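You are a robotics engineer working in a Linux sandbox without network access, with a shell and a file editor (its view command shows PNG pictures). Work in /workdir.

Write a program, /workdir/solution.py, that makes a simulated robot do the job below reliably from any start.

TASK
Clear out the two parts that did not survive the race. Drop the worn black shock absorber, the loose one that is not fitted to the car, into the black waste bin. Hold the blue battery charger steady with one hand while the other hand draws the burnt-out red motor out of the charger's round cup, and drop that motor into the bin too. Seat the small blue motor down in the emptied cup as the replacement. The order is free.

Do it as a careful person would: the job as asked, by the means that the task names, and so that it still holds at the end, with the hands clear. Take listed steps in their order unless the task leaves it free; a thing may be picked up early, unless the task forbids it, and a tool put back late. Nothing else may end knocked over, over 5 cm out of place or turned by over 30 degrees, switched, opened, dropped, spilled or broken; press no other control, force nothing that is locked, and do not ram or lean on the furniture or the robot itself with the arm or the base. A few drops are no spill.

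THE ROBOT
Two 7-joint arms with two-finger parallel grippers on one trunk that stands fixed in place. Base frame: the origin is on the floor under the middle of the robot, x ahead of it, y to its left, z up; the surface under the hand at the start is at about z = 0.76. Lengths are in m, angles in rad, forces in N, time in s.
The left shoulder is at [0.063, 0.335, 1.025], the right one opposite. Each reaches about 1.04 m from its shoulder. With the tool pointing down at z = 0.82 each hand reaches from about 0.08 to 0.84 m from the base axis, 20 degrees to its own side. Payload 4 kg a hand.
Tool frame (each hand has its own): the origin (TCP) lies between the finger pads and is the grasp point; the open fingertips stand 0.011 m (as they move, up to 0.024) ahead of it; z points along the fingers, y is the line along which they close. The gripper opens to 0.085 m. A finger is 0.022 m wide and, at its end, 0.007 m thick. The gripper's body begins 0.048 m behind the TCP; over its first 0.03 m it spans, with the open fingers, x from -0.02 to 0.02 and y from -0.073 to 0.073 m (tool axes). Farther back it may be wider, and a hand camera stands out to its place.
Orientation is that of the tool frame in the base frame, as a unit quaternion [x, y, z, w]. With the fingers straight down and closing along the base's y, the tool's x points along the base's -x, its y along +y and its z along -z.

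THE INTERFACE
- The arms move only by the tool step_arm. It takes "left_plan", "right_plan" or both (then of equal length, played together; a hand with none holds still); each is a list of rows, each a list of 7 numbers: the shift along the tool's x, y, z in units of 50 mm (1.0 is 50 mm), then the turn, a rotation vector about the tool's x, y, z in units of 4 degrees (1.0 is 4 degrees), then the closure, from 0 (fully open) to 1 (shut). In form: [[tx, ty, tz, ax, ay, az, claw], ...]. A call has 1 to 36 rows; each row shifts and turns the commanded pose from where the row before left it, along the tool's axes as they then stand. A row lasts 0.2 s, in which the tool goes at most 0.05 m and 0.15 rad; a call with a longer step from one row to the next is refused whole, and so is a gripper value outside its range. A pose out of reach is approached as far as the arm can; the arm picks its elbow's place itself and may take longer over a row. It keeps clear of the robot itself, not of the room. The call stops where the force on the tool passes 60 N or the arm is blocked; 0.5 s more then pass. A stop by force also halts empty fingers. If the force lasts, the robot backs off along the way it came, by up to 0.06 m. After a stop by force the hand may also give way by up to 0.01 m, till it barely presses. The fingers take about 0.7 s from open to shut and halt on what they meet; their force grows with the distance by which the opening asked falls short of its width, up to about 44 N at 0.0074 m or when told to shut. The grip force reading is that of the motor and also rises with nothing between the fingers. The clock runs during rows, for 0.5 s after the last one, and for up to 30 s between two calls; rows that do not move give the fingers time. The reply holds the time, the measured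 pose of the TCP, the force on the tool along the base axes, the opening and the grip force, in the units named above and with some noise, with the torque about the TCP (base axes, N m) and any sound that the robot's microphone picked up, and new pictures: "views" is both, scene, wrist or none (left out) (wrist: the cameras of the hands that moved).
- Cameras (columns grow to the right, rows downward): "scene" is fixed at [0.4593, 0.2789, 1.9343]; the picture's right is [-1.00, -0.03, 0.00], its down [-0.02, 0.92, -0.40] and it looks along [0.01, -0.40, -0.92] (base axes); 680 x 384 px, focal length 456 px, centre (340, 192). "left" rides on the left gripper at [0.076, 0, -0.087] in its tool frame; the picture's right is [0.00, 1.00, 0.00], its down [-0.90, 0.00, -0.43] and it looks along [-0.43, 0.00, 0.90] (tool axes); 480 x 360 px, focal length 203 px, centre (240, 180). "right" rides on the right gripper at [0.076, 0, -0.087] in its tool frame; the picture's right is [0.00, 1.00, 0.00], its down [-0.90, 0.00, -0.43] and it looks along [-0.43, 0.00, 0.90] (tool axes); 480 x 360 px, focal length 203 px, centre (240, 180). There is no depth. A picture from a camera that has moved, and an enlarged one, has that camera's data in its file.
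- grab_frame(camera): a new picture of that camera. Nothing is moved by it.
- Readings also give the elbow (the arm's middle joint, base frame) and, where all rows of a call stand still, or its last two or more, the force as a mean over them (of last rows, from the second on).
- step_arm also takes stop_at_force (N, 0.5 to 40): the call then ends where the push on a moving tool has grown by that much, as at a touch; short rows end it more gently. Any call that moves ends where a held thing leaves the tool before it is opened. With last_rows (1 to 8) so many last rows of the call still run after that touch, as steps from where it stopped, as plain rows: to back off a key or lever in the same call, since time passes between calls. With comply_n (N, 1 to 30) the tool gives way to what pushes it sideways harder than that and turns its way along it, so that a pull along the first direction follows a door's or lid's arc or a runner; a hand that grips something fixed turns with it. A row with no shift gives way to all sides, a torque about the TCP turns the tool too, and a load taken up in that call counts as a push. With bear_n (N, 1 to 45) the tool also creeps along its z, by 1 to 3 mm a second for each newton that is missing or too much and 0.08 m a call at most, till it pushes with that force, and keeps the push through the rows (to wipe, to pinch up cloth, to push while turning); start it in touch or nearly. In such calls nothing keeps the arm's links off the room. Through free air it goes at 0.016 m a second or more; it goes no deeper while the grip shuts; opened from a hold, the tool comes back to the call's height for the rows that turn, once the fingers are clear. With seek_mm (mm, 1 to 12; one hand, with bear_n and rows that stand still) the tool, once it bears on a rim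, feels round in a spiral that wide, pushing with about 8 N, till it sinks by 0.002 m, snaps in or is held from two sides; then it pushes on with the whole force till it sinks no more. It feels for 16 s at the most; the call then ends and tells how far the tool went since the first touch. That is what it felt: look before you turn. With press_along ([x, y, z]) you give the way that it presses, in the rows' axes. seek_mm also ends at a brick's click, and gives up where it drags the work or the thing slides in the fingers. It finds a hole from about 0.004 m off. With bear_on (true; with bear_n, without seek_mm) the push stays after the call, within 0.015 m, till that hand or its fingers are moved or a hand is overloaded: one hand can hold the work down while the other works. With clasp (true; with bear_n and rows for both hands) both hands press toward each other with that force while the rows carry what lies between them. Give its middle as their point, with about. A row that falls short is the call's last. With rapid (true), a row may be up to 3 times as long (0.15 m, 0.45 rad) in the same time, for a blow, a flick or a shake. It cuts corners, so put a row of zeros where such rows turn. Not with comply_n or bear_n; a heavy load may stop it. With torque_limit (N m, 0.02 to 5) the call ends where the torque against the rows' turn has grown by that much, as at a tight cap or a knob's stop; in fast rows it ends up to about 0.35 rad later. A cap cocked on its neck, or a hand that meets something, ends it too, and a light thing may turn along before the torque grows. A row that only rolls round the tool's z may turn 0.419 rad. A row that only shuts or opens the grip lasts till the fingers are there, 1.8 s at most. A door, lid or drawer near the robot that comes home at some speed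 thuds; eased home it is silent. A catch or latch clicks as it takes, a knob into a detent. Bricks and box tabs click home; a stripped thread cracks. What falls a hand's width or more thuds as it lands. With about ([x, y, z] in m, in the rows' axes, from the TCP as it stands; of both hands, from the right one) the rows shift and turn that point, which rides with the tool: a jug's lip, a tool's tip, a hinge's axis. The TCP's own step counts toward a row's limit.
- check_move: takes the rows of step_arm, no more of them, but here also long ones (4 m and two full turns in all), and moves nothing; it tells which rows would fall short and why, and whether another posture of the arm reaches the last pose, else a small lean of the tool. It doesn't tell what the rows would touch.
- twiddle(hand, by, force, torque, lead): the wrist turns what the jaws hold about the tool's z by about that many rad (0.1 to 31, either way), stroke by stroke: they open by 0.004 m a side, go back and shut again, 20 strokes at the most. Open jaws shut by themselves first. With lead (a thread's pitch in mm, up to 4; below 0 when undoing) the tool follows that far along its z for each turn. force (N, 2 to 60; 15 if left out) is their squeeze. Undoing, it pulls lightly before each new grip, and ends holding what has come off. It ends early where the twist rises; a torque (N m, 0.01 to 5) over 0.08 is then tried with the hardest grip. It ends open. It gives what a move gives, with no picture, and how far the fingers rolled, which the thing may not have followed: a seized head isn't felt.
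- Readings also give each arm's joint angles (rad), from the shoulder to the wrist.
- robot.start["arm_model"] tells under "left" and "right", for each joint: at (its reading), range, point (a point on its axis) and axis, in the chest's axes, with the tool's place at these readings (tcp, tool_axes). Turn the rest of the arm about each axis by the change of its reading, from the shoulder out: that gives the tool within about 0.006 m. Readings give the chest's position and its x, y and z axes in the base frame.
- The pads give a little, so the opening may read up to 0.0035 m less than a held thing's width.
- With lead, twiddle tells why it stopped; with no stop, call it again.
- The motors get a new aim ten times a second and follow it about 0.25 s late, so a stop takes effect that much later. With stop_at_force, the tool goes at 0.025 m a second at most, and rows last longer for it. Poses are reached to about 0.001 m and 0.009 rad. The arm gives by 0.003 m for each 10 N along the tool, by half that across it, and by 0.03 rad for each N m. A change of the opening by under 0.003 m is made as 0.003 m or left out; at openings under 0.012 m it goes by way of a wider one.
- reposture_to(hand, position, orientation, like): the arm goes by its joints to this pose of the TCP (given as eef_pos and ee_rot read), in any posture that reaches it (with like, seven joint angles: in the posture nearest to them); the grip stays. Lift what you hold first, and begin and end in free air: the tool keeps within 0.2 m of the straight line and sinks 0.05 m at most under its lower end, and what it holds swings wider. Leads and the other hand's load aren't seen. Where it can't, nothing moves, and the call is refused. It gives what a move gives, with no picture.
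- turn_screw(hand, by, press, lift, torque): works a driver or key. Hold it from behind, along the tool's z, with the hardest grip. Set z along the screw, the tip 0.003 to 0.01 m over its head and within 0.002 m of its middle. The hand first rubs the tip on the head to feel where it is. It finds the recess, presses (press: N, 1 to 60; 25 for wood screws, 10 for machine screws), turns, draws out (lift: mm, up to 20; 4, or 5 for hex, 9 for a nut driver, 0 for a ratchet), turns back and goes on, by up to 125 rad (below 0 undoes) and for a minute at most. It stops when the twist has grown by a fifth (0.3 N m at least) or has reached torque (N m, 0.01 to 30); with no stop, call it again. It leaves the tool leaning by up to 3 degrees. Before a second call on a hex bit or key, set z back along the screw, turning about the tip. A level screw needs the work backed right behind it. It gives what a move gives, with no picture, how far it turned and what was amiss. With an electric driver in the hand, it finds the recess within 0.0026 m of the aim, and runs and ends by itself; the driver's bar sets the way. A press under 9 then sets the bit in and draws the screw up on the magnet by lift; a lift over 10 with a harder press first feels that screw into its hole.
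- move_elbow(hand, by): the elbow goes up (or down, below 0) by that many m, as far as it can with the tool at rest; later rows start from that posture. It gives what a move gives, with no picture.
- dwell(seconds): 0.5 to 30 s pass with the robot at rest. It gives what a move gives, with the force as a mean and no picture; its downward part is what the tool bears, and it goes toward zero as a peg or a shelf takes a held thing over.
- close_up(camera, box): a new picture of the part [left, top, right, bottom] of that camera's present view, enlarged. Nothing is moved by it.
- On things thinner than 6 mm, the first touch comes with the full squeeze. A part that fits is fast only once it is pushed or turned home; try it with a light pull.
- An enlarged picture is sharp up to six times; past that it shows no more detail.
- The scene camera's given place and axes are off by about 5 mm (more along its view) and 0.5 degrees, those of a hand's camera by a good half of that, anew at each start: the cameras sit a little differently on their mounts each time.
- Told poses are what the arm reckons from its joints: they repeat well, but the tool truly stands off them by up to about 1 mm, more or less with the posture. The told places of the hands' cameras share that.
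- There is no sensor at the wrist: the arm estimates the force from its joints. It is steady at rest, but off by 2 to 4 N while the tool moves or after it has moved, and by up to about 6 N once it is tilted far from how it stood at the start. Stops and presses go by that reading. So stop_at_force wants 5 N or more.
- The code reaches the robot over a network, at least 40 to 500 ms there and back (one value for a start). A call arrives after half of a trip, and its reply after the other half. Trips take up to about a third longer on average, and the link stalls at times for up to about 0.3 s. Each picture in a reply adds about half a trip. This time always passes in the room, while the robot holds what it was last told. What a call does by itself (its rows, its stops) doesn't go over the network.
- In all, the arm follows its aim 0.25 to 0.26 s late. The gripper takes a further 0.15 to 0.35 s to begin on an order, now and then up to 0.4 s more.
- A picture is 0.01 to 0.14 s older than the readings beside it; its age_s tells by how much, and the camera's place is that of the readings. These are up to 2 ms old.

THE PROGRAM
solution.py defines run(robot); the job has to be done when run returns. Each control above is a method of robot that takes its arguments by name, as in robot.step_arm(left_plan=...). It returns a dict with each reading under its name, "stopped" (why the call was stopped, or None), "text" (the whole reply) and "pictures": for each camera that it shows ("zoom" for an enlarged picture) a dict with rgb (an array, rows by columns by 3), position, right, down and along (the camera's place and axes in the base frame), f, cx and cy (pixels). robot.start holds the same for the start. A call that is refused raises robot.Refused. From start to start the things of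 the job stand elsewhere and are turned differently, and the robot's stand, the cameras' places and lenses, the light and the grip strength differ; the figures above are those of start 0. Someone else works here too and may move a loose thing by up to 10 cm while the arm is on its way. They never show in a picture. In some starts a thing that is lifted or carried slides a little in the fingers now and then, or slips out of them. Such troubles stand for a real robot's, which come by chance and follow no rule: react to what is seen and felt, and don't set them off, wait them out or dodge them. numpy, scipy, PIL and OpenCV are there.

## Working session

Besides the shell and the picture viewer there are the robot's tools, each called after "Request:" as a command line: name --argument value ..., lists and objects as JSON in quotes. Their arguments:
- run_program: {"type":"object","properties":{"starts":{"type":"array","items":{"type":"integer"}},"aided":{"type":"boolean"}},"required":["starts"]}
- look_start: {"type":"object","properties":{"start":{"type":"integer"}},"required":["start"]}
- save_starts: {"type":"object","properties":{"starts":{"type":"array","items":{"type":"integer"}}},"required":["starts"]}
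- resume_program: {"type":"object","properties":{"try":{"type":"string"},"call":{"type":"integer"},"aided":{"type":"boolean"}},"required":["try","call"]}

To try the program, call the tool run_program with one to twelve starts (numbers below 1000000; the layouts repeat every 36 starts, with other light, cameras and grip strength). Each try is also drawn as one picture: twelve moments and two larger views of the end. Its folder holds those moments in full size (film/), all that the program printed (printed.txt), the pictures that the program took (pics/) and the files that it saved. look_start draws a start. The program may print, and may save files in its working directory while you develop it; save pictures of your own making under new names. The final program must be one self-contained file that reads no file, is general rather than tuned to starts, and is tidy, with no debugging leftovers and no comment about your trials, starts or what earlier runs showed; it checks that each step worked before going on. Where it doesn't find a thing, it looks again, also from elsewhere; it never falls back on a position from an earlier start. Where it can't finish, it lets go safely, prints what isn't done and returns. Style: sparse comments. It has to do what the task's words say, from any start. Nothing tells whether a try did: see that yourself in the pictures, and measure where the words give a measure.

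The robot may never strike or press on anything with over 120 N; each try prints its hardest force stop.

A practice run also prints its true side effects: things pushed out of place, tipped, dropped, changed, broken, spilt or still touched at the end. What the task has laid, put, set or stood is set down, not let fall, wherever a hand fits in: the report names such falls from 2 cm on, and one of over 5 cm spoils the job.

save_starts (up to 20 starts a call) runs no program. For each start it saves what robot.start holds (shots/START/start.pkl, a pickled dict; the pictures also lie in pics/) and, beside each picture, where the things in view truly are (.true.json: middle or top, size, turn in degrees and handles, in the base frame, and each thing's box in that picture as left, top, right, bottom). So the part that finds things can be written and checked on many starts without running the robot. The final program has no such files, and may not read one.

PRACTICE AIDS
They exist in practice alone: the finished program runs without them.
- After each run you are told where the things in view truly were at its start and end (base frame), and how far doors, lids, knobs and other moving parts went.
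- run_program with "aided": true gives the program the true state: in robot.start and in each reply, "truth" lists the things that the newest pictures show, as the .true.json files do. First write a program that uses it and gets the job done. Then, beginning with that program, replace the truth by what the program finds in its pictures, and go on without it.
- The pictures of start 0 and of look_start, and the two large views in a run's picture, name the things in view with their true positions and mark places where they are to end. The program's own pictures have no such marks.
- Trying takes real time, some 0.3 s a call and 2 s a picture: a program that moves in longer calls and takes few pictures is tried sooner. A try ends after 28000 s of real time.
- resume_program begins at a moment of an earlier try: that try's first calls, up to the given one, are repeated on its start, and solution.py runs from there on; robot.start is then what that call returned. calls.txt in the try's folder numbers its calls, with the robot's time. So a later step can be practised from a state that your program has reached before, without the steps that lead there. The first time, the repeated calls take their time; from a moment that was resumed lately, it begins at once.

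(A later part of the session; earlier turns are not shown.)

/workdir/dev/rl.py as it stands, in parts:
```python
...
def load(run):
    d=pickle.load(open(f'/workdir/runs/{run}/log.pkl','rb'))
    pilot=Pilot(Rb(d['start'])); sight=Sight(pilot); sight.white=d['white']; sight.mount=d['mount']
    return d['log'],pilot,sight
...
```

View /workdir/v/x.png

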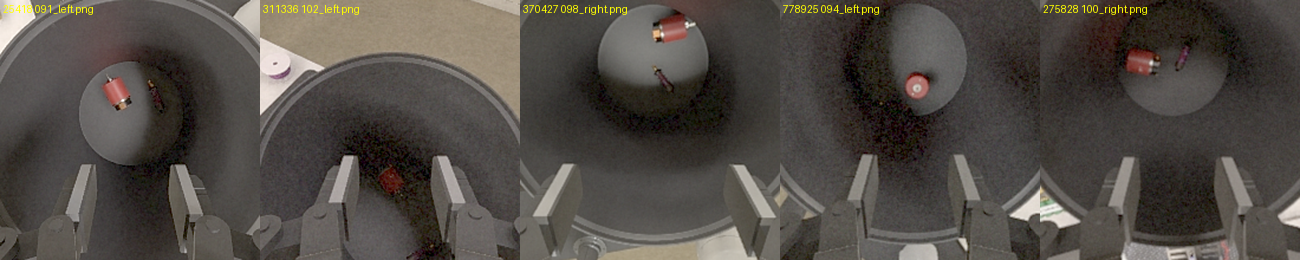

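View /workdir/runs/083_start438269/film.png

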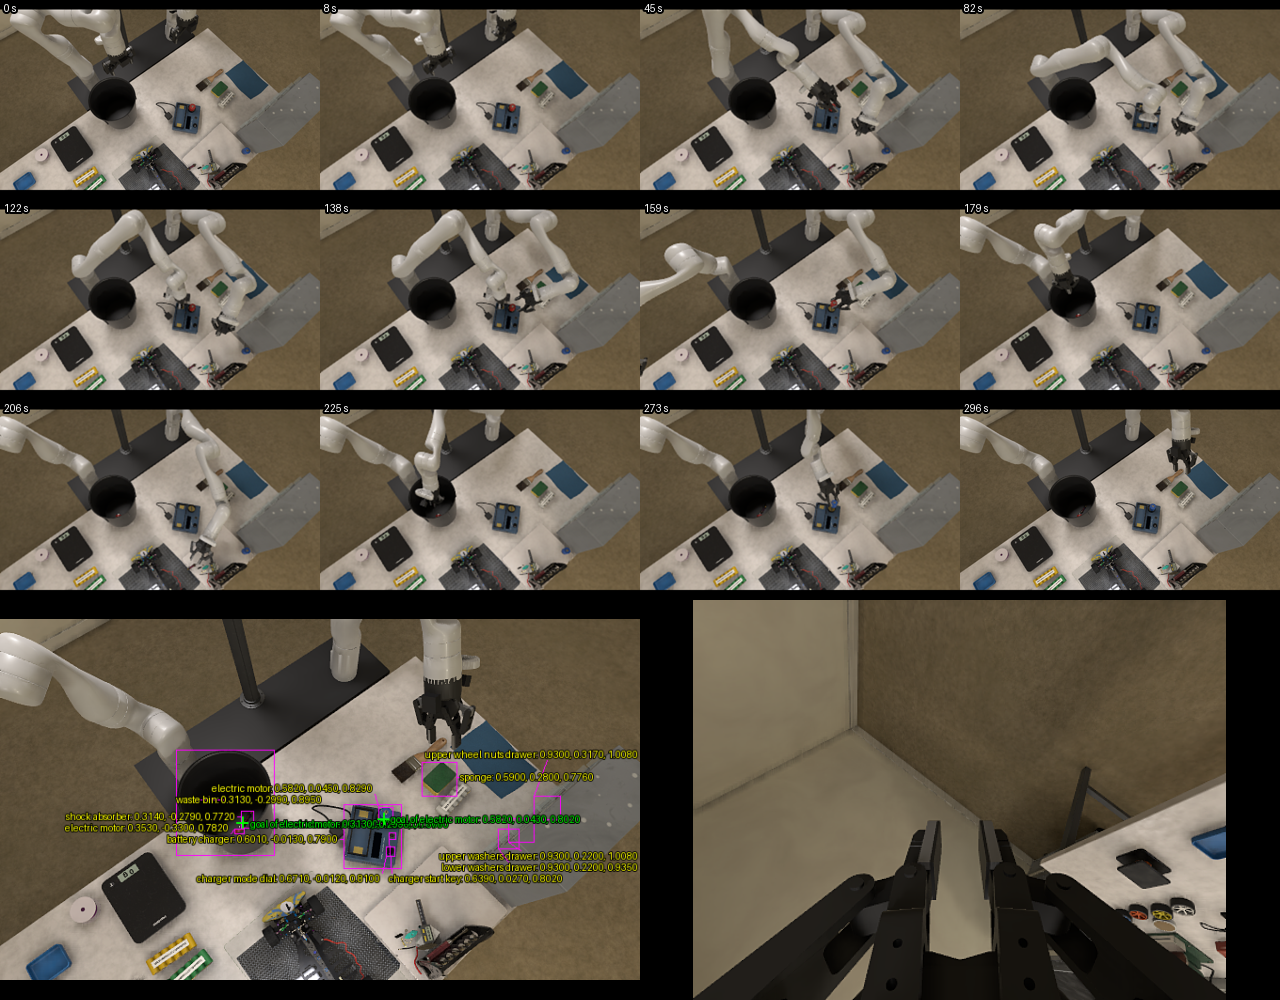

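Request:
run_program --starts '[555769,889240,48031,677134,507937,129076,781327,305698,503809,900856,281335,299878]'

```text
start 555769: the program ran to its end; ended at 208 s after 117 calls; force stops 0; side effects: none; picture: runs/084_start555769/film.png
truly, at the start (base frame, m): shock absorber middle [0.834, -0.078, 0.781], turned -90.0 degrees; waste bin middle [0.324, -0.133, 0.895], turned 13.0 degrees; battery charger middle [0.605, 0.164, 0.79], turned 3.0 degrees; electric motor middle [0.661, 0.145, 0.829], turned 3.0 degrees; electric motor middle [0.796, 0.13, 0.8], turned 3.0 degrees; charger motor cup top [0.661, 0.145, 0.802], turned 3.0 degrees
truly, at the end (base frame, m): shock absorber middle [0.28, -0.168, 0.772], turned 116.0 degrees; waste bin middle [0.325, -0.128, 0.895], turned 14.0 degrees; battery charger middle [0.605, 0.164, 0.79], turned 3.0 degrees; electric motor middle [0.66, 0.146, 0.829], turned -50.0 degrees; charger motor cup top [0.661, 0.145, 0.802], turned 3.0 degrees; front right car wheel middle [0.656, -0.177, 0.793], turned to -0.0 degrees (shut 0.0, open 360.0); front suspension arm middle [0.651, -0.212, 0.782], turned to -0.0 degrees (shut 0.0, open 6.0); front suspension arm middle [0.645, -0.291, 0.782], turned to -0.0 degrees (shut 0.0, open 6.0); front left car wheel middle [0.644, -0.326, 0.793], turned to -0.0 degrees (shut 0.0, open 360.0)
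truly, parts that move: charger start key slides from 0 (shut) to 2 (open) mm: -0 at the start, -0 to -0 on the way, -0 at the end; motor shaft turns from 0 (shut) to 360 (open) degrees: 0 at the start, -0.2 to 0.3 on the way, -0 at the end; charger mode dial turns from 0 (shut) to 120 (open) degrees: 0 at the start, 0 to 0 on the way, 0 at the end; upper bearings drawer slides from 0 (shut) to 125 (open) mm: 0 at the start, 0 to 0 on the way, 0 at the end; upper washers drawer slides from 0 (shut) to 125 (open) mm: 0 at the start, 0 to 0 on the way, 0 at the end; motor shaft turns from 0 (shut) to 360 (open) degrees: 0 at the start, 0 to 0 on the way, -0 at the end; motor shaft turns from 0 (shut) to 360 (open) degrees: 0 at the start, 0 to 0 on the way, 0 at the end; motor shaft turns from 0 (shut) to 360 (open) degrees: 0 at the start, 0 to 0 on the way, 0 at the end
Done: the shock absorber and the red motor are in the bin, and the blue motor is in the cup.

start 889240: the program ran to its end; ended at 176 s after 101 calls; force stops 0; side effects: none; picture: runs/084_start889240/film.png
truly, at the start (base frame, m): shock absorber middle [0.884, -0.078, 0.781], turned -90.0 degrees; waste bin middle [0.354, -0.206, 0.895], turned 104.0 degrees; battery charger middle [0.685, 0.027, 0.79], turned 9.0 degrees; electric motor middle [0.743, 0.014, 0.829], turned 9.0 degrees; electric motor middle [0.99, 0.169, 0.8], turned -31.0 degrees; charger motor cup top [0.743, 0.014, 0.802], turned 9.0 degrees
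truly, at the end (base frame, m): waste bin middle [0.354, -0.206, 0.895], turned 104.0 degrees; battery charger middle [0.685, 0.027, 0.79], turned 9.0 degrees; electric motor middle [0.325, -0.227, 0.791], turned -3.0 degrees; electric motor middle [0.743, 0.013, 0.829], turned -16.0 degrees; motor shaft middle [0.743, 0.013, 0.836], turned to 0.0 degrees (shut 0.0, open 360.0); charger mode dial middle [0.649, -0.034, 0.81], turned to 0.0 degrees (shut 0.0, open 120.0); charger start key middle [0.699, -0.027, 0.802], slid to -0.0 (shut 0.0, open 0.002)
truly, parts that move: motor shaft turns from 0 (shut) to 360 (open) degrees: 0 at the start, 0 to 0 on the way, 0 at the end; motor shaft turns from 0 (shut) to 360 (open) degrees: 0 at the start, 0 to 0 on the way, 0 at the end; motor shaft turns from 0 (shut) to 360 (open) degrees: -0 at the start, -0 to -0 on the way, -0 at the end; upper washers drawer slides from 0 (shut) to 125 (open) mm: 0 at the start, 0 to 0 on the way, 0 at the end; lower washers drawer slides from 0 (shut) to 125 (open) mm: 0 at the start, 0 to 0 on the way, 0 at the end; upper bearings drawer slides from 0 (shut) to 125 (open) mm: 0 at the start, 0 to 0 on the way, 0 at the end; charger mode dial turns from 0 (shut) to 120 (open) degrees: 0 at the start, 0 to 0 on the way, 0 at the end; charger start key slides from 0 (shut) to 2 (open) mm: -0 at the start, -0 to -0 on the way, -0 at the end
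Done: the shock absorber and the red motor are in the bin, and the blue motor is in the cup.

start 48031: the program ran to its end; ended at 162 s after 93 calls; force stops 0; side effects: none; picture: runs/084_start48031/film.png
truly, at the start (base frame, m): shock absorber middle [0.884, -0.028, 0.781], turned -90.0 degrees; waste bin middle [0.442, -0.132, 0.895], turned 141.0 degrees; battery charger middle [0.669, 0.129, 0.79], turned 179.0 degrees; electric motor middle [0.614, 0.151, 0.829], turned 179.0 degrees; electric motor middle [0.902, 0.224, 0.8], turned 92.0 degrees; charger motor cup top [0.614, 0.151, 0.802], turned 179.0 degrees
truly, at the end (base frame, m): shock absorber middle [0.506, -0.121, 0.772], turned -49.0 degrees; waste bin middle [0.442, -0.133, 0.895], turned 141.0 degrees; battery charger middle [0.669, 0.129, 0.79], turned 179.0 degrees; electric motor middle [0.431, -0.185, 0.782], turned -163.0 degrees; electric motor middle [0.615, 0.15, 0.829], turned 97.0 degrees; upper washers drawer middle [0.98, 0.369, 1.008], slid to 0.0 (shut 0.0, open 0.125); motor shaft middle [0.615, 0.15, 0.836], turned to 0.0 degrees (shut 0.0, open 360.0); upper wheel nuts drawer middle [0.98, 0.466, 1.008], slid to 0.0 (shut 0.0, open 0.125); charger mode dial middle [0.715, 0.182, 0.81], turned to 0.0 degrees (shut 0.0, open 120.0); charger start key middle [0.665, 0.184, 0.802], slid to -0.0 (shut 0.0, open 0.002); sponge middle [0.64, 0.43, 0.776]; lower washers drawer middle [0.98, 0.369, 0.935], slid to 0.0 (shut 0.0, open 0.125); battery pack middle [0.718, 0.42, 0.771], turned -82.0 degrees; paint brush middle [0.55, 0.44, 0.768], turned -90.0 degrees
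truly, parts that move: charger start key slides from 0 (shut) to 2 (open) mm: -0 at the start, -0 to -0 on the way, -0 at the end; charger mode dial turns from 0 (shut) to 120 (open) degrees: 0 at the start, 0 to 0 on the way, 0 at the end; front right car wheel turns from 0 (shut) to 360 (open) degrees: -0 at the start, -0 to -0 on the way, -0 at the end; right steering hub turns from -18 (shut) to 18 (open) degrees: -0 at the start, -0 to -0 on the way, -0 at the end; front suspension arm turns from 0 (shut) to 6 (open) degrees: -0 at the start, -0 to -0 on the way, -0 at the end; motor shaft turns from 0 (shut) to 360 (open) degrees: 0 at the start, 0 to 0.2 on the way, 0 at the end; motor shaft turns from 0 (shut) to 360 (open) degrees: 0 at the start, 0 to 0 on the way, 0 at the end; motor shaft turns from 0 (shut) to 360 (open) degrees: 0 at the start, 0 to 0 on the way, 0 at the end
Done: the shock absorber and the red motor are in the bin, and the blue motor is in the cup.

start 677134: the program ran to its end; ended at 242 s after 122 calls; force stops 0; side effects: none; picture: runs/084_start677134/film.png
truly, at the start (base frame, m): shock absorber middle [0.834, -0.078, 0.781], turned -90.0 degrees; waste bin middle [0.402, -0.286, 0.895], turned 89.0 degrees; battery charger middle [0.606, 0.071, 0.79], turned -149.0 degrees; electric motor middle [0.548, 0.061, 0.829], turned -149.0 degrees; electric motor middle [0.781, -0.026, 0.8], turned -4.0 degrees; charger motor cup top [0.548, 0.061, 0.802], turned -149.0 degrees
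truly, at the end (base frame, m): shock absorber middle [0.394, -0.316, 0.772], turned -101.0 degrees; waste bin middle [0.402, -0.292, 0.895], turned 90.0 degrees; battery charger middle [0.606, 0.071, 0.79], turned -149.0 degrees; electric motor middle [0.443, -0.328, 0.782], turned 51.0 degrees; electric motor middle [0.548, 0.061, 0.829], turned -4.0 degrees; charger motor cup top [0.548, 0.061, 0.802], turned -149.0 degrees; front right car wheel middle [0.656, -0.177, 0.793], turned to -0.0 degrees (shut 0.0, open 360.0); right steering hub middle [0.659, -0.193, 0.792], turned to -0.0 degrees (shut -18.0, open 18.0); motor shaft middle [0.548, 0.061, 0.836], turned to 0.0 degrees (shut 0.0, open 360.0); front suspension arm middle [0.651, -0.212, 0.782], turned to -0.0 degrees (shut 0.0, open 6.0); left steering hub middle [0.65, -0.311, 0.792], turned to -0.0 degrees (shut -18.0, open 18.0); battery charger cord middle [0.697, 0.006, 0.794]; front suspension arm middle [0.645, -0.291, 0.782], turned to -0.0 degrees (shut 0.0, open 6.0); front left car wheel middle [0.644, -0.326, 0.793], turned to -0.0 degrees (shut 0.0, open 360.0)
truly, parts that move: charger mode dial turns from 0 (shut) to 120 (open) degrees: 0 at the start, 0 to 0 on the way, 0 at the end; motor shaft turns from 0 (shut) to 360 (open) degrees: 0 at the start, -3.1 to 0 on the way, 0 at the end; charger start key slides from 0 (shut) to 2 (open) mm: -0 at the start, -0 to -0 on the way, -0 at the end; motor shaft turns from 0 (shut) to 360 (open) degrees: 0 at the start, 0 to 0 on the way, 0 at the end; motor shaft turns from 0 (shut) to 360 (open) degrees: 0 at the start, 0 to 0 on the way, 0 at the end; front right car wheel turns from 0 (shut) to 360 (open) degrees: -0 at the start, -0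 to -0 on the way, -0 at the end; right steering hub turns from -18 (shut) to 18 (open) degrees: -0 at the start, -0 to -0 on the way, -0 at the end; front suspension arm turns from 0 (shut) to 6 (open) degrees: -0 at the start, -0 to -0 on the way, -0 at the end
Done: the shock absorber and the red motor are in the bin, and the blue motor is in the cup.

start 507937: the program ran to its end; ended at 180 s after 106 calls; force stops 0; side effects: none; picture: runs/084_start507937/film.png
truly, at the start (base frame, m): shock absorber middle [0.834, -0.128, 0.781], turned -90.0 degrees; waste bin middle [0.329, -0.308, 0.895], turned 93.0 degrees; battery charger middle [0.595, 0.059, 0.79], turned -124.0 degrees; electric motor middle [0.546, 0.026, 0.829], turned -124.0 degrees; electric motor middle [0.854, 0.147, 0.8], turned 147.0 degrees; charger motor cup top [0.546, 0.026, 0.802], turned -124.0 degrees
truly, at the end (base frame, m): waste bin middle [0.329, -0.308, 0.895], turned 93.0 degrees; battery charger middle [0.595, 0.059, 0.79], turned -124.0 degrees; electric motor middle [0.547, 0.027, 0.829], turned 149.0 degrees; charger motor cup top [0.546, 0.026, 0.802], turned -124.0 degrees; motor shaft middle [0.547, 0.027, 0.836], turned to 0.0 degrees (shut 0.0, open 360.0); charger mode dial middle [0.576, 0.127, 0.81], turned to 0.0 degrees (shut 0.0, open 120.0); charger start key middle [0.547, 0.086, 0.802], slid to -0.0 (shut 0.0, open 0.002); upper washers drawer middle [0.93, 0.269, 1.008], slid to 0.0 (shut 0.0, open 0.125)
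truly, parts that move: motor shaft turns from 0 (shut) to 360 (open) degrees: 0 at the start, 0 to 0 on the way, 0 at the end; charger mode dial turns from 0 (shut) to 120 (open) degrees: 0 at the start, 0 to 0 on the way, 0 at the end; charger start key slides from 0 (shut) to 2 (open) mm: -0 at the start, -0 to -0 on the way, -0 at the end; motor shaft turns from 0 (shut) to 360 (open) degrees: -0 at the start, -0 to -0 on the way, -0 at the end; motor shaft turns from 0 (shut) to 360 (open) degrees: 0 at the start, 0 to 0 on the way, 0 at the end; front right car wheel turns from 0 (shut) to 360 (open) degrees: -0 at the start, -0 to -0 on the way, -0 at the end; lower washers drawer slides from 0 (shut) to 125 (open) mm: 0 at the start, 0 to 0 on the way, 0 at the end; upper bearings drawer slides from 0 (shut) to 125 (open) mm: 0 at the start, 0 to 0 on the way, 0 at the end
Done: the shock absorber and the red motor are in the bin, and the blue motor is in the cup.

start 129076: the program ran to its end; ended at 211 s after 118 calls; force stops 0; side effects: none; picture: runs/084_start129076/film.png
truly, at the start (base frame, m): shock absorber middle [0.834, -0.028, 0.781], turned -90.0 degrees; waste bin middle [0.364, 0.039, 0.895], turned -58.0 degrees; battery charger middle [0.65, 0.18, 0.79], turned -90.0 degrees; electric motor middle [0.628, 0.125, 0.829], turned -90.0 degrees; electric motor middle [0.893, 0.214, 0.8], turned 24.0 degrees; charger motor cup top [0.628, 0.125, 0.802], turned -90.0 degrees
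truly, at the end (base frame, m): waste bin middle [0.365, 0.037, 0.895], turned -58.0 degrees; battery charger middle [0.65, 0.18, 0.79], turned -90.0 degrees; electric motor middle [0.4, 0.002, 0.782], turned -153.0 degrees; electric motor middle [0.629, 0.125, 0.829], turned 36.0 degrees; charger motor cup top [0.628, 0.125, 0.802], turned -90.0 degrees
truly, parts that move: motor shaft turns from 0 (shut) to 360 (open) degrees: 0 at the start, 0 to 0.4 on the way, -0 at the end; motor shaft turns from 0 (shut) to 360 (open) degrees: 0 at the start, 0 to 0 on the way, 0 at the end; motor shaft turns from 0 (shut) to 360 (open) degrees: 0 at the start, 0 to 0 on the way, 0 at the end; charger mode dial turns from 0 (shut) to 120 (open) degrees: 0 at the start, 0 to 0 on the way, 0 at the end; charger start key slides from 0 (shut) to 2 (open) mm: -0 at the start, -0 to -0 on the way, -0 at the end; lower washers drawer slides from 0 (shut) to 125 (open) mm: 0 at the start, 0 to 0 on the way, 0 at the end; upper bearings drawer slides from 0 (shut) to 125 (open) mm: 0 at the start, 0 to 0 on the way, 0 at the end; front right car wheel turns from 0 (shut) to 360 (open) degrees: -0 at the start, -0 to -0 on the way, -0 at the end
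Done: the shock absorber and the red motor are in the bin, and the blue motor is in the cup.

start 781327: the program ran to its end; ended at 275 s after 147 calls; force stops 0; side effects: none; picture: runs/084_start781327/film.png
truly, at the start (base frame, m): shock absorber middle [0.834, -0.028, 0.781], turned -90.0 degrees; waste bin middle [0.413, -0.165, 0.895], turned -25.0 degrees; battery charger middle [0.462, 0.202, 0.79], turned 159.0 degrees; electric motor middle [0.419, 0.242, 0.829], turned 159.0 degrees; electric motor middle [0.937, 0.249, 0.8], turned -1.0 degrees; charger motor cup top [0.419, 0.242, 0.802], turned 159.0 degrees; charger plug middle [0.402, 0.081, 0.781], turned -87.0 degrees
truly, at the end (base frame, m): shock absorber middle [0.415, -0.089, 0.772], turned -171.0 degrees; waste bin middle [0.412, -0.17, 0.895], turned -25.0 degrees; battery charger middle [0.462, 0.202, 0.79], turned 159.0 degrees; electric motor middle [0.409, -0.236, 0.782], turned 174.0 degrees; electric motor middle [0.42, 0.243, 0.829], turned -2.0 degrees; charger motor cup top [0.419, 0.242, 0.802], turned 159.0 degrees
truly, parts that move: charger mode dial turns from 0 (shut) to 120 (open) degrees: 0 at the start, 0 to 0 on the way, 0 at the end; charger start key slides from 0 (shut) to 2 (open) mm: -0 at the start, -0 to -0 on the way, -0 at the end; upper washers drawer slides from 0 (shut) to 125 (open) mm: 0 at the start, 0 to 0 on the way, 0 at the end; lower washers drawer slides from 0 (shut) to 125 (open) mm: 0 at the start, 0 to 0 on the way, 0 at the end; upper bearings drawer slides from 0 (shut) to 125 (open) mm: 0 at the start, 0 to 0 on the way, 0 at the end; upper spur gears drawer slides from 0 (shut) to 125 (open) mm: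 0 at the start, 0 to 0 on the way, 0 at the end; shocks drawer slides from 0 (shut) to 125 (open) mm: 0 at the start, 0 to 0 on the way, 0 at the end; front right car wheel turns from 0 (shut) to 360 (open) degrees: -0 at the start, -0 to -0 on the way, -0 at the end
Done: the shock absorber and the red motor are in the bin, and the blue motor is in the cup.

start 305698: the program ran to its end; ended at 174 s after 100 calls; force stops 0; side effects: none; picture: runs/084_start305698/film.png
truly, at the start (base frame, m): shock absorber middle [0.834, -0.078, 0.781], turned -90.0 degrees; waste bin middle [0.399, -0.192, 0.895], turned -129.0 degrees; battery charger middle [0.408, 0.152, 0.79], turned -111.0 degrees; electric motor middle [0.368, 0.108, 0.829], turned -111.0 degrees; electric motor middle [0.959, 0.187, 0.8], turned 106.0 degrees; charger motor cup top [0.368, 0.108, 0.802], turned -111.0 degrees; charger mode dial middle [0.374, 0.213, 0.81], turned to 0.0 degrees (shut 0.0, open 120.0); charger start key middle [0.355, 0.167, 0.802], slid to -0.0 (shut 0.0, open 0.002)
truly, at the end (base frame, m): shock absorber middle [0.364, -0.21, 0.772], turned 161.0 degrees; waste bin middle [0.399, -0.192, 0.895], turned -129.0 degrees; battery charger middle [0.408, 0.152, 0.79], turned -111.0 degrees; electric motor middle [0.418, -0.212, 0.782], turned -123.0 degrees; electric motor middle [0.367, 0.11, 0.829], turned -2.0 degrees; motor shaft middle [0.367, 0.11, 0.836], turned to -0.0 degrees (shut 0.0, open 360.0); charger mode dial middle [0.374, 0.213, 0.81], turned to 0.0 degrees (shut 0.0, open 120.0); front right car wheel middle [0.656, -0.177, 0.793], turned to -0.0 degrees (shut 0.0, open 360.0); charger start key middle [0.355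, 0.167, 0.802], slid to -0.0 (shut 0.0, open 0.002); front suspension arm middle [0.651, -0.212, 0.782], turned to -0.0 degrees (shut 0.0, open 6.0); charger plug middle [0.474, 0.01, 0.781], turned -91.0 degrees; front suspension arm middle [0.645, -0.291, 0.782], turned to -0.0 degrees (shut 0.0, open 6.0); front left car wheel middle [0.644, -0.326, 0.793], turned to -0.0 degrees (shut 0.0, open 360.0)
truly, parts that move: charger mode dial turns from 0 (shut) to 120 (open) degrees: 0 at the start, 0 to 0 on the way, 0 at the end; charger start key slides from 0 (shut) to 2 (open) mm: -0 at the start, -0 to -0 on the way, -0 at the end; front right car wheel turns from 0 (shut) to 360 (open) degrees: -0 at the start, -0 to -0 on the way, -0 at the end; motor shaft turns from 0 (shut) to 360 (open) degrees: -0 at the start, -0 to -0 on the way, -0 at the end; rear right car wheel turns from 0 (shut) to 360 (open) degrees: -0 at the start, -0 to -0 on the way, -0 at the end; rear suspension arm turns from 0 (shut) to 6 (open) degrees: -0 at the start, -0 to -0 on the way, -0 at the end; spur gear turns from 0 (shut) to 360 (open) degrees: -0 at the start, -0 to -0 on the way, -0 at the end; front suspension arm turns from 0 (shut) to 6 (open) degrees: -0 at the start, -0 to -0 on the way, -0 at the end
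Done: the shock absorber and the red motor are in the bin, and the blue motor is in the cup.

start 503809: the program ran to its end; ended at 415 s after 231 calls; force stops 0; side effects: none; picture: runs/084_start503809/film.png
truly, at the start (base frame, m): shock absorber middle [0.834, -0.078, 0.781], turned -90.0 degrees; waste bin middle [0.3, -0.217, 0.895], turned -152.0 degrees; battery charger middle [0.603, 0.134, 0.79], turned -57.0 degrees; electric motor middle [0.615, 0.076, 0.829], turned -57.0 degrees; electric motor middle [0.778, 0.133, 0.8], turned -169.0 degrees; charger motor cup top [0.615, 0.076, 0.802], turned -57.0 degrees
truly, at the end (base frame, m): waste bin middle [0.299, -0.218, 0.895], turned -152.0 degrees; battery charger middle [0.603, 0.134, 0.79], turned -57.0 degrees; electric motor middle [0.616, 0.077, 0.829], turned 132.0 degrees; charger motor cup top [0.615, 0.076, 0.802], turned -57.0 degrees; parts tray middle [0.32, -0.85, 0.77], turned -90.0 degrees; drive pins drawer middle [0.93, 0.514, 1.008], slid to 0.0 (shut 0.0, open 0.125)
truly, parts that move: motor shaft turns from 0 (shut) to 360 (open) degrees: -0 at the start, -0.7 to 0.1 on the way, 0.1 at the end; charger mode dial turns from 0 (shut) to 120 (open) degrees: 0 at the start, 0 to 0 on the way, 0 at the end; charger start key slides from 0 (shut) to 2 (open) mm: -0 at the start, -0 to -0 on the way, -0 at the end; lower washers drawer slides from 0 (shut) to 125 (open) mm: 0 at the start, 0 to 0 on the way, 0 at the end; upper bearings drawer slides from 0 (shut) to 125 (open) mm: 0 at the start, 0 to 0 on the way, 0 at the end; motor shaft turns from 0 (shut) to 360 (open) degrees: 0 at the start, 0 to 0 on the way, 0 at the end; motor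 shaft turns from 0 (shut) to 360 (open) degrees: -0 at the start, -0 to -0 on the way, -0 at the end; upper washers drawer slides from 0 (shut) to 125 (open) mm: 0 at the start, 0 to 0 on the way, 0 at the end
Done: the shock absorber and the red motor are in the bin, and the blue motor is in the cup.

start 900856: the program ran to its end; ended at 307 s after 172 calls; force stops 0; side effects: none; picture: runs/084_start900856/film.png
truly, at the start (base frame, m): shock absorber middle [0.834, -0.028, 0.781], turned -90.0 degrees; waste bin middle [0.396, -0.2, 0.895], turned 156.0 degrees; battery charger middle [0.524, 0.212, 0.79], turned 167.0 degrees; electric motor middle [0.475, 0.245, 0.829], turned 167.0 degrees; electric motor middle [0.866, 0.258, 0.8], turned 92.0 degrees; charger motor cup top [0.475, 0.245, 0.802], turned 167.0 degrees
truly, at the end (base frame, m): shock absorber middle [0.419, -0.264, 0.772], turned 163.0 degrees; waste bin middle [0.395, -0.199, 0.895], turned 155.0 degrees; battery charger middle [0.524, 0.212, 0.79], turned 168.0 degrees; electric motor middle [0.334, -0.172, 0.792], turned 46.0 degrees; electric motor middle [0.475, 0.246, 0.829], turned 132.0 degrees; charger motor cup top [0.475, 0.245, 0.802], turned 168.0 degrees
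truly, parts that move: upper washers drawer slides from 0 (shut) to 125 (open) mm: 0 at the start, 0 to 0 on the way, 0 at the end; upper wheel nuts drawer slides from 0 (shut) to 125 (open) mm: 0 at the start, 0 to 0 on the way, 0 at the end; lower washers drawer slides from 0 (shut) to 125 (open) mm: 0 at the start, 0 to 0 on the way, 0 at the end; lower wheel nuts drawer slides from 0 (shut) to 125 (open) mm: 0 at the start, 0 to 0 on the way, 0 at the end; upper bearings drawer slides from 0 (shut) to 125 (open) mm: 0 at the start, 0 to 0 on the way, 0 at the end; shocks drawer slides from 0 (shut) to 125 (open) mm: 0 at the start, 0 to 0 on the way, 0 at the end; upper spur gears drawer slides from 0 (shut) to 125 (open) mm: 0 at the start, 0 to 0 on the way, 0 at the end; charger mode dial turns from 0 (shut) to 120 (open) degrees: 0 at the start, 0 to 0 on the way, 0 at the end
Done: the shock absorber and the red motor are in the bin, and the blue motor is in the cup.

start 281335: the program ran to its end; ended at 163 s after 95 calls; force stops 0; side effects: none; picture: runs/084_start281335/film.png
truly, at the start (base frame, m): shock absorber middle [0.834, -0.078, 0.781], turned -90.0 degrees; waste bin middle [0.324, -0.195, 0.895], turned 140.0 degrees; battery charger middle [0.519, 0.089, 0.79], turned -16.0 degrees; electric motor middle [0.566, 0.053, 0.829], turned -16.0 degrees; electric motor middle [0.792, 0.198, 0.8], turned 63.0 degrees; charger motor cup top [0.566, 0.053, 0.802], turned -16.0 degrees; charger mode dial middle [0.461, 0.049, 0.81], turned to 0.0 degrees (shut 0.0, open 120.0)
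truly, at the end (base frame, m): waste bin middle [0.326, -0.197, 0.895], turned 140.0 degrees; battery charger middle [0.519, 0.089, 0.79], turned -16.0 degrees; electric motor middle [0.566, 0.054, 0.829], turned 64.0 degrees; charger motor cup top [0.566, 0.053, 0.802], turned -16.0 degrees; motor shaft middle [0.566, 0.054, 0.836], turned to -0.0 degrees (shut 0.0, open 360.0); front right car wheel middle [0.656, -0.177, 0.793], turned to -0.0 degrees (shut 0.0, open 360.0); right steering hub middle [0.659, -0.193, 0.792], turned to -0.0 degrees (shut -18.0, open 18.0); charger start key middle [0.509, 0.035, 0.802], slid to -0.0 (shut 0.0, open 0.002); charger mode dial middle [0.461, 0.049, 0.81], turned to 0.0 degrees (shut 0.0, open 120.0); battery charger cord middle [0.694, 0.096, 0.789]; front suspension arm middle [0.651, -0.212, 0.782], turned to -0.0 degrees (shut 0.0, open 6.0); upper washers drawer middle [0.93, 0.319, 1.008], slid to 0.0 (shut 0.0, open 0.125); front suspension arm middle [0.645, -0.291, 0.782], turned to -0.0 degrees (shut 0.0, open 6.0); front left car wheel middle [0.644, -0.326, 0.793], turned to -0.0 degrees (shut 0.0, open 360.0)
truly, parts that move: charger mode dial turns from 0 (shut) to 120 (open) degrees: 0 at the start, 0 to 0 on the way, 0 at the end; motor shaft turns from 0 (shut) to 360 (open) degrees: 0 at the start, 0 to 0.3 on the way, -0 at the end; front right car wheel turns from 0 (shut) to 360 (open) degrees: -0 at the start, -0 to -0 on the way, -0 at the end; right steering hub turns from -18 (shut) to 18 (open) degrees: -0 at the start, -0 to -0 on the way, -0 at the end; front suspension arm turns from 0 (shut) to 6 (open) degrees: -0 at the start, -0 to -0 on the way, -0 at the end; motor shaft turns from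 0 (shut) to 360 (open) degrees: 0 at the start, 0 to 0 on the way, 0 at the end; charger start key slides from 0 (shut) to 2 (open) mm: -0 at the start, -0 to -0 on the way, -0 at the end; motor shaft turns from 0 (shut) to 360 (open) degrees: 0 at the start, 0 to 0 on the way, 0 at the end
Done: the shock absorber and the red motor are in the bin, and the blue motor is in the cup.

start 299878: the program ran to its end; ended at 228 s after 100 calls; force stops 0; side effects: none; picture: runs/084_start299878/film.png
truly, at the start (base frame, m): shock absorber middle [0.834, -0.078, 0.781], turned -90.0 degrees; waste bin middle [0.356, -0.283, 0.895], turned 163.0 degrees; battery charger middle [0.554, 0.081, 0.79], turned 148.0 degrees; electric motor middle [0.519, 0.128, 0.829], turned 148.0 degrees; electric motor middle [0.874, 0.122, 0.8], turned -179.0 degrees; charger motor cup top [0.519, 0.128, 0.802], turned 148.0 degrees
truly, at the end (base frame, m): shock absorber middle [0.362, -0.284, 0.772], turned -70.0 degrees; waste bin middle [0.356, -0.282, 0.895], turned 163.0 degrees; battery charger middle [0.554, 0.081, 0.79], turned 149.0 degrees; electric motor middle [0.326, -0.235, 0.782], turned -157.0 degrees; electric motor middle [0.521, 0.129, 0.829], turned 176.0 degrees; motor shaft middle [0.521, 0.129, 0.836], turned to 0.0 degrees (shut 0.0, open 360.0); charger mode dial middle [0.621, 0.103, 0.81], turned to 0.0 degrees (shut 0.0, open 120.0); charger start key middle [0.579, 0.13, 0.802], slid to -0.0 (shut 0.0, open 0.002); upper washers drawer middle [0.93, 0.319, 1.008], slid to 0.0 (shut 0.0, open 0.125)
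truly, parts that move: charger mode dial turns from 0 (shut) to 120 (open) degrees: 0 at the start, 0 to 0 on the way, 0 at the end; lower washers drawer slides from 0 (shut) to 125 (open) mm: 0 at the start, 0 to 0 on the way, 0 at the end; motor shaft turns from 0 (shut) to 360 (open) degrees: -0 at the start, -0 to 0.2 on the way, 0 at the end; front right car wheel turns from 0 (shut) to 360 (open) degrees: -0 at the start, -0 to -0 on the way, -0 at the end; motor shaft turns from 0 (shut) to 360 (open) degrees: -0 at the start, -0 to -0 on the way, -0 at the end; motor shaft turns from 0 (shut) to 360 (open) degrees: -0 at the start, -0 to -0 on the way, -0 at the end; charger start key slides from 0 (shut) to 2 (open) mm: -0 at the start, -0 to -0 on the way, -0 at the end; front suspension arm turns from 0 (shut) to 6 (open) degrees: -0 at the start, -0 to -0 on the way, -0 at the end
Done: the shock absorber and the red motor are in the bin, and the blue motor is in the cup.
```

```bash
cd /workdir; cmp solution.py dev/final_081.py && echo same; cat dev/binviews.py; cd runs; for d in 084_*; do echo "$d dwell=$(grep -c dwell $d/calls.txt) calls=$(wc -l < $d/calls.txt) :: $(tail -n 2 $d/printed.txt | tr '\n' '|')"; done
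```

```text
same
"""Per run: the hand's picture after the last drop (brightened, middle part)."""
import sys, glob, json, os, numpy as np
from PIL import Image, ImageDraw
if os.path.exists(sys.argv[1]): os.remove(sys.argv[1])
tiles=[]
for d in sys.argv[2:]:
    fs=[f for f in sorted(glob.glob(d+'/pics/*.png')) if 'zoom' not in f and 'scene' not in f][4:]
    z=lambda f:json.load(open(f[:-3]+'json'))['position'][2]
    over=[f for f in fs if z(f)>1.08 and (np.asarray(Image.open(f).convert('L'))[150:200,170:310]<75).mean()>0.5] or fs
    im=Image.open(over[-1]).convert('RGB').point(lambda v:int(255*(v/255)**0.5)).crop((130,70,350,290)).resize((260,260),Image.LANCZOS)
    ImageDraw.Draw(im).text((3,3),d.split('start')[-1]+' '+over[-1].split('/')[-1],fill=(255,255,0)); tiles.append(im)
W=min(6,len(tiles))
sheet=Image.new('RGB',(W*260,(len(tiles)+W-1)//W*260))
for i,im in enumerate(tiles): sheet.paste(im,(i%W*260,i//W*260))
sheet.save(sys.argv[1])
084_start129076 dwell=1 calls=118 :: Done: the shock absorber and the red motor are in the bin, and the blue motor is in the cup.|
084_start281335 dwell=0 calls=95 :: Done: the shock absorber and the red motor are in the bin, and the blue motor is in the cup.|
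084_start299878 dwell=0 calls=100 :: Done: the shock absorber and the red motor are in the bin, and the blue motor is in the cup.|
084_start305698 dwell=0 calls=100 :: Done: the shock absorber and the red motor are in the bin, and the blue motor is in the cup.|
084_start48031 dwell=0 calls=93 :: Done: the shock absorber and the red motor are in the bin, and the blue motor is in the cup.|
084_start503809 dwell=3 calls=231 :: Done: the shock absorber and the red motor are in the bin, and the blue motor is in the cup.|
084_start507937 dwell=0 calls=106 :: Done: the shock absorber and the red motor are in the bin, and the blue motor is in the cup.|
084_start555769 dwell=1 calls=117 :: Done: the shock absorber and the red motor are in the bin, and the blue motor is in the cup.|
084_start677134 dwell=1 calls=122 :: Done: the shock absorber and the red motor are in the bin, and the blue motor is in the cup.|
084_start781327 dwell=2 calls=147 :: Done: the shock absorber and the red motor are in the bin, and the blue motor is in the cup.|
084_start889240 dwell=0 calls=101 :: Done: the shock absorber and the red motor are in the bin, and the blue motor is in the cup.|
084_start900856 dwell=1 calls=169 :: Done: the shock absorber and the red motor are in the bin, and the blue motor is in the cup.|
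```

```bash
cd /workdir/runs; python ../dev/binviews.py /workdir/v/x084.png 084_start555769 084_start889240 084_start507937 084_start129076 084_start503809 084_start281335; ls -la /workdir/v/x084.png; ls 084_start555769 084_start555769/film
```

```text
-rw-r--r-- 1 agent agent 669192 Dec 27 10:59 /workdir/v/x084.png
084_start555769:
calls.txt
film
film.png
pics
printed.txt
solution.py

084_start555769/film:
00_0s.png
01_15s.png
02_34s.png
03_46s.png
04_63s.png
05_78s.png
06_96s.png
07_112s.png
08_137s.png
09_155s.png
10_184s.png
11_208s.png
```

View /workdir/v/x084.png

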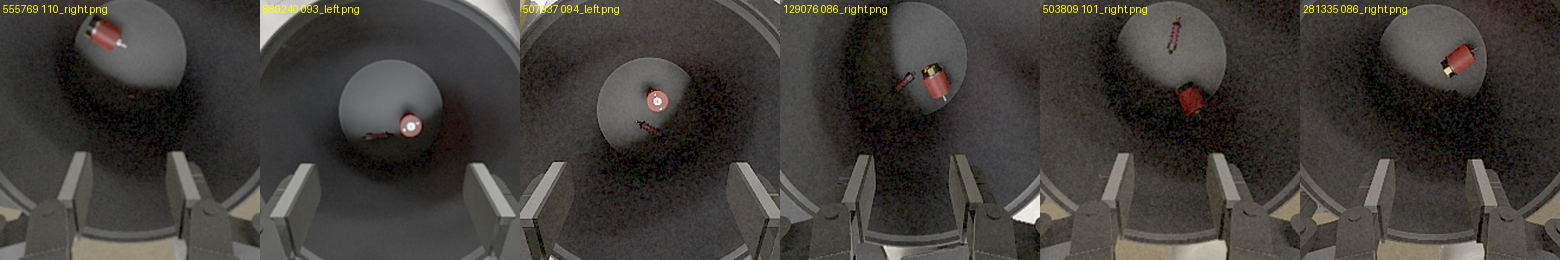

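```bash
cd /workdir/runs; for d in 084_start503809 084_start900856 084_start781327 084_start555769 084_start129076 084_start677134; do echo "== $d"; cat $d/printed.txt | head -30; done; ls 084_start503809/pics | grep png | tr '\n' ' '; grep -n "dwell" /workdir/solution.py
```

```text
== 084_start503809
Done: the shock absorber and the red motor are in the bin, and the blue motor is in the cup.
== 084_start900856
Done: the shock absorber and the red motor are in the bin, and the blue motor is in the cup.
== 084_start781327
Done: the shock absorber and the red motor are in the bin, and the blue motor is in the cup.
== 084_start555769
Done: the shock absorber and the red motor are in the bin, and the blue motor is in the cup.
== 084_start129076
Done: the shock absorber and the red motor are in the bin, and the blue motor is in the cup.
== 084_start677134
Done: the shock absorber and the red motor are in the bin, and the blue motor is in the cup.
000_left.png 000_right.png 000_scene.png 001_scene.png 002_left.png 003_right.png 008_left.png 009_zoom.png 014_left.png 015_zoom.png 020_left.png 021_zoom.png 027_left.png 028_zoom.png 030_left.png 033_left.png 042_right.png 043_zoom.png 045_right.png 048_right.png 056_scene.png 059_right.png 065_right.png 068_scene.png 072_left.png 074_zoom.png 082_right.png 083_zoom.png 086_right.png 088_right.png 093_scene.png 096_right.png 101_right.png 108_left.png 109_zoom.png 114_left.png 116_left.png 124_scene.png 126_left.png 127_zoom.png 128_scene.png 130_left.png 131_zoom.png 136_left.png 137_zoom.png 139_left.png 141_left.png 149_scene.png 151_left.png 152_zoom.png 153_scene.png 155_left.png 156_zoom.png 162_left.png 163_zoom.png 167_left.png 170_left.png 184_left.png 185_zoom.png 188_left.png 190_left.png 197_scene.png 199_left.png 200_zoom.png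 201_scene.png 203_left.png 204_zoom.png 211_right.png 212_zoom.png 214_right.png 216_right.png 222_right.png 223_zoom.png 224_zoom.png 231_right.png 232_zoom.png 233_zoom.png 234_scene.png 236_left.png 237_zoom.png 245_left.png 246_zoom.png 248_left.png 250_left.png 255_left.png 256_zoom.png 257_zoom.png 263_left.png 264_zoom.png 265_zoom.png 1474:            pilot.call("dwell", seconds=2)
```

```bash
cd /workdir/runs; cat > /workdir/dev/binall.py <<'E'
"""Per run: every hand picture taken over the bin, denoised and brightened."""
import sys, glob, json, os, numpy as np, cv2
from PIL import Image, ImageDraw
rows=[]
for d in sys.argv[2:]:
    fs=[f for f in sorted(glob.glob(d+'/pics/*.png')) if 'zoom' not in f and 'scene' not in f][4:]
    z=lambda f:json.load(open(f[:-3]+'json'))['position'][2]
    over=[f for f in fs if z(f)>1.08 and (np.asarray(Image.open(f).convert('L'))[150:200,170:310]<75).mean()>0.5]
    tiles=[]
    for f in over[-4:]:
        a=np.asarray(Image.open(f).convert('RGB')).astype(np.float32)[50:220,155:325]
        a=cv2.GaussianBlur(a,(0,0),0.7)
        a=np.clip((a/110)**0.6*255,0,255).astype(np.uint8)
        im=Image.fromarray(a).resize((380,380),Image.BICUBIC)
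        ImageDraw.Draw(im).text((3,3),d.split('start')[-1]+' '+f.split('/')[-1],fill=(255,255,0)); tiles.append(im)
    rows.append(tiles)
sheet=Image.new('RGB',(380*max(map(len,rows)),380*len(rows)))
for j,t in enumerate(rows):
    for i,im in enumerate(t): sheet.paste(im,(i*380,j*380))
sheet.save(sys.argv[1])
E
python ../dev/binall.py /workdir/v/binall_a.png 084_start555769 084_start281335; python ../dev/binall.py /workdir/v/binall_b.png 083_start311336 083_start778925
```

```text
(no output)
```

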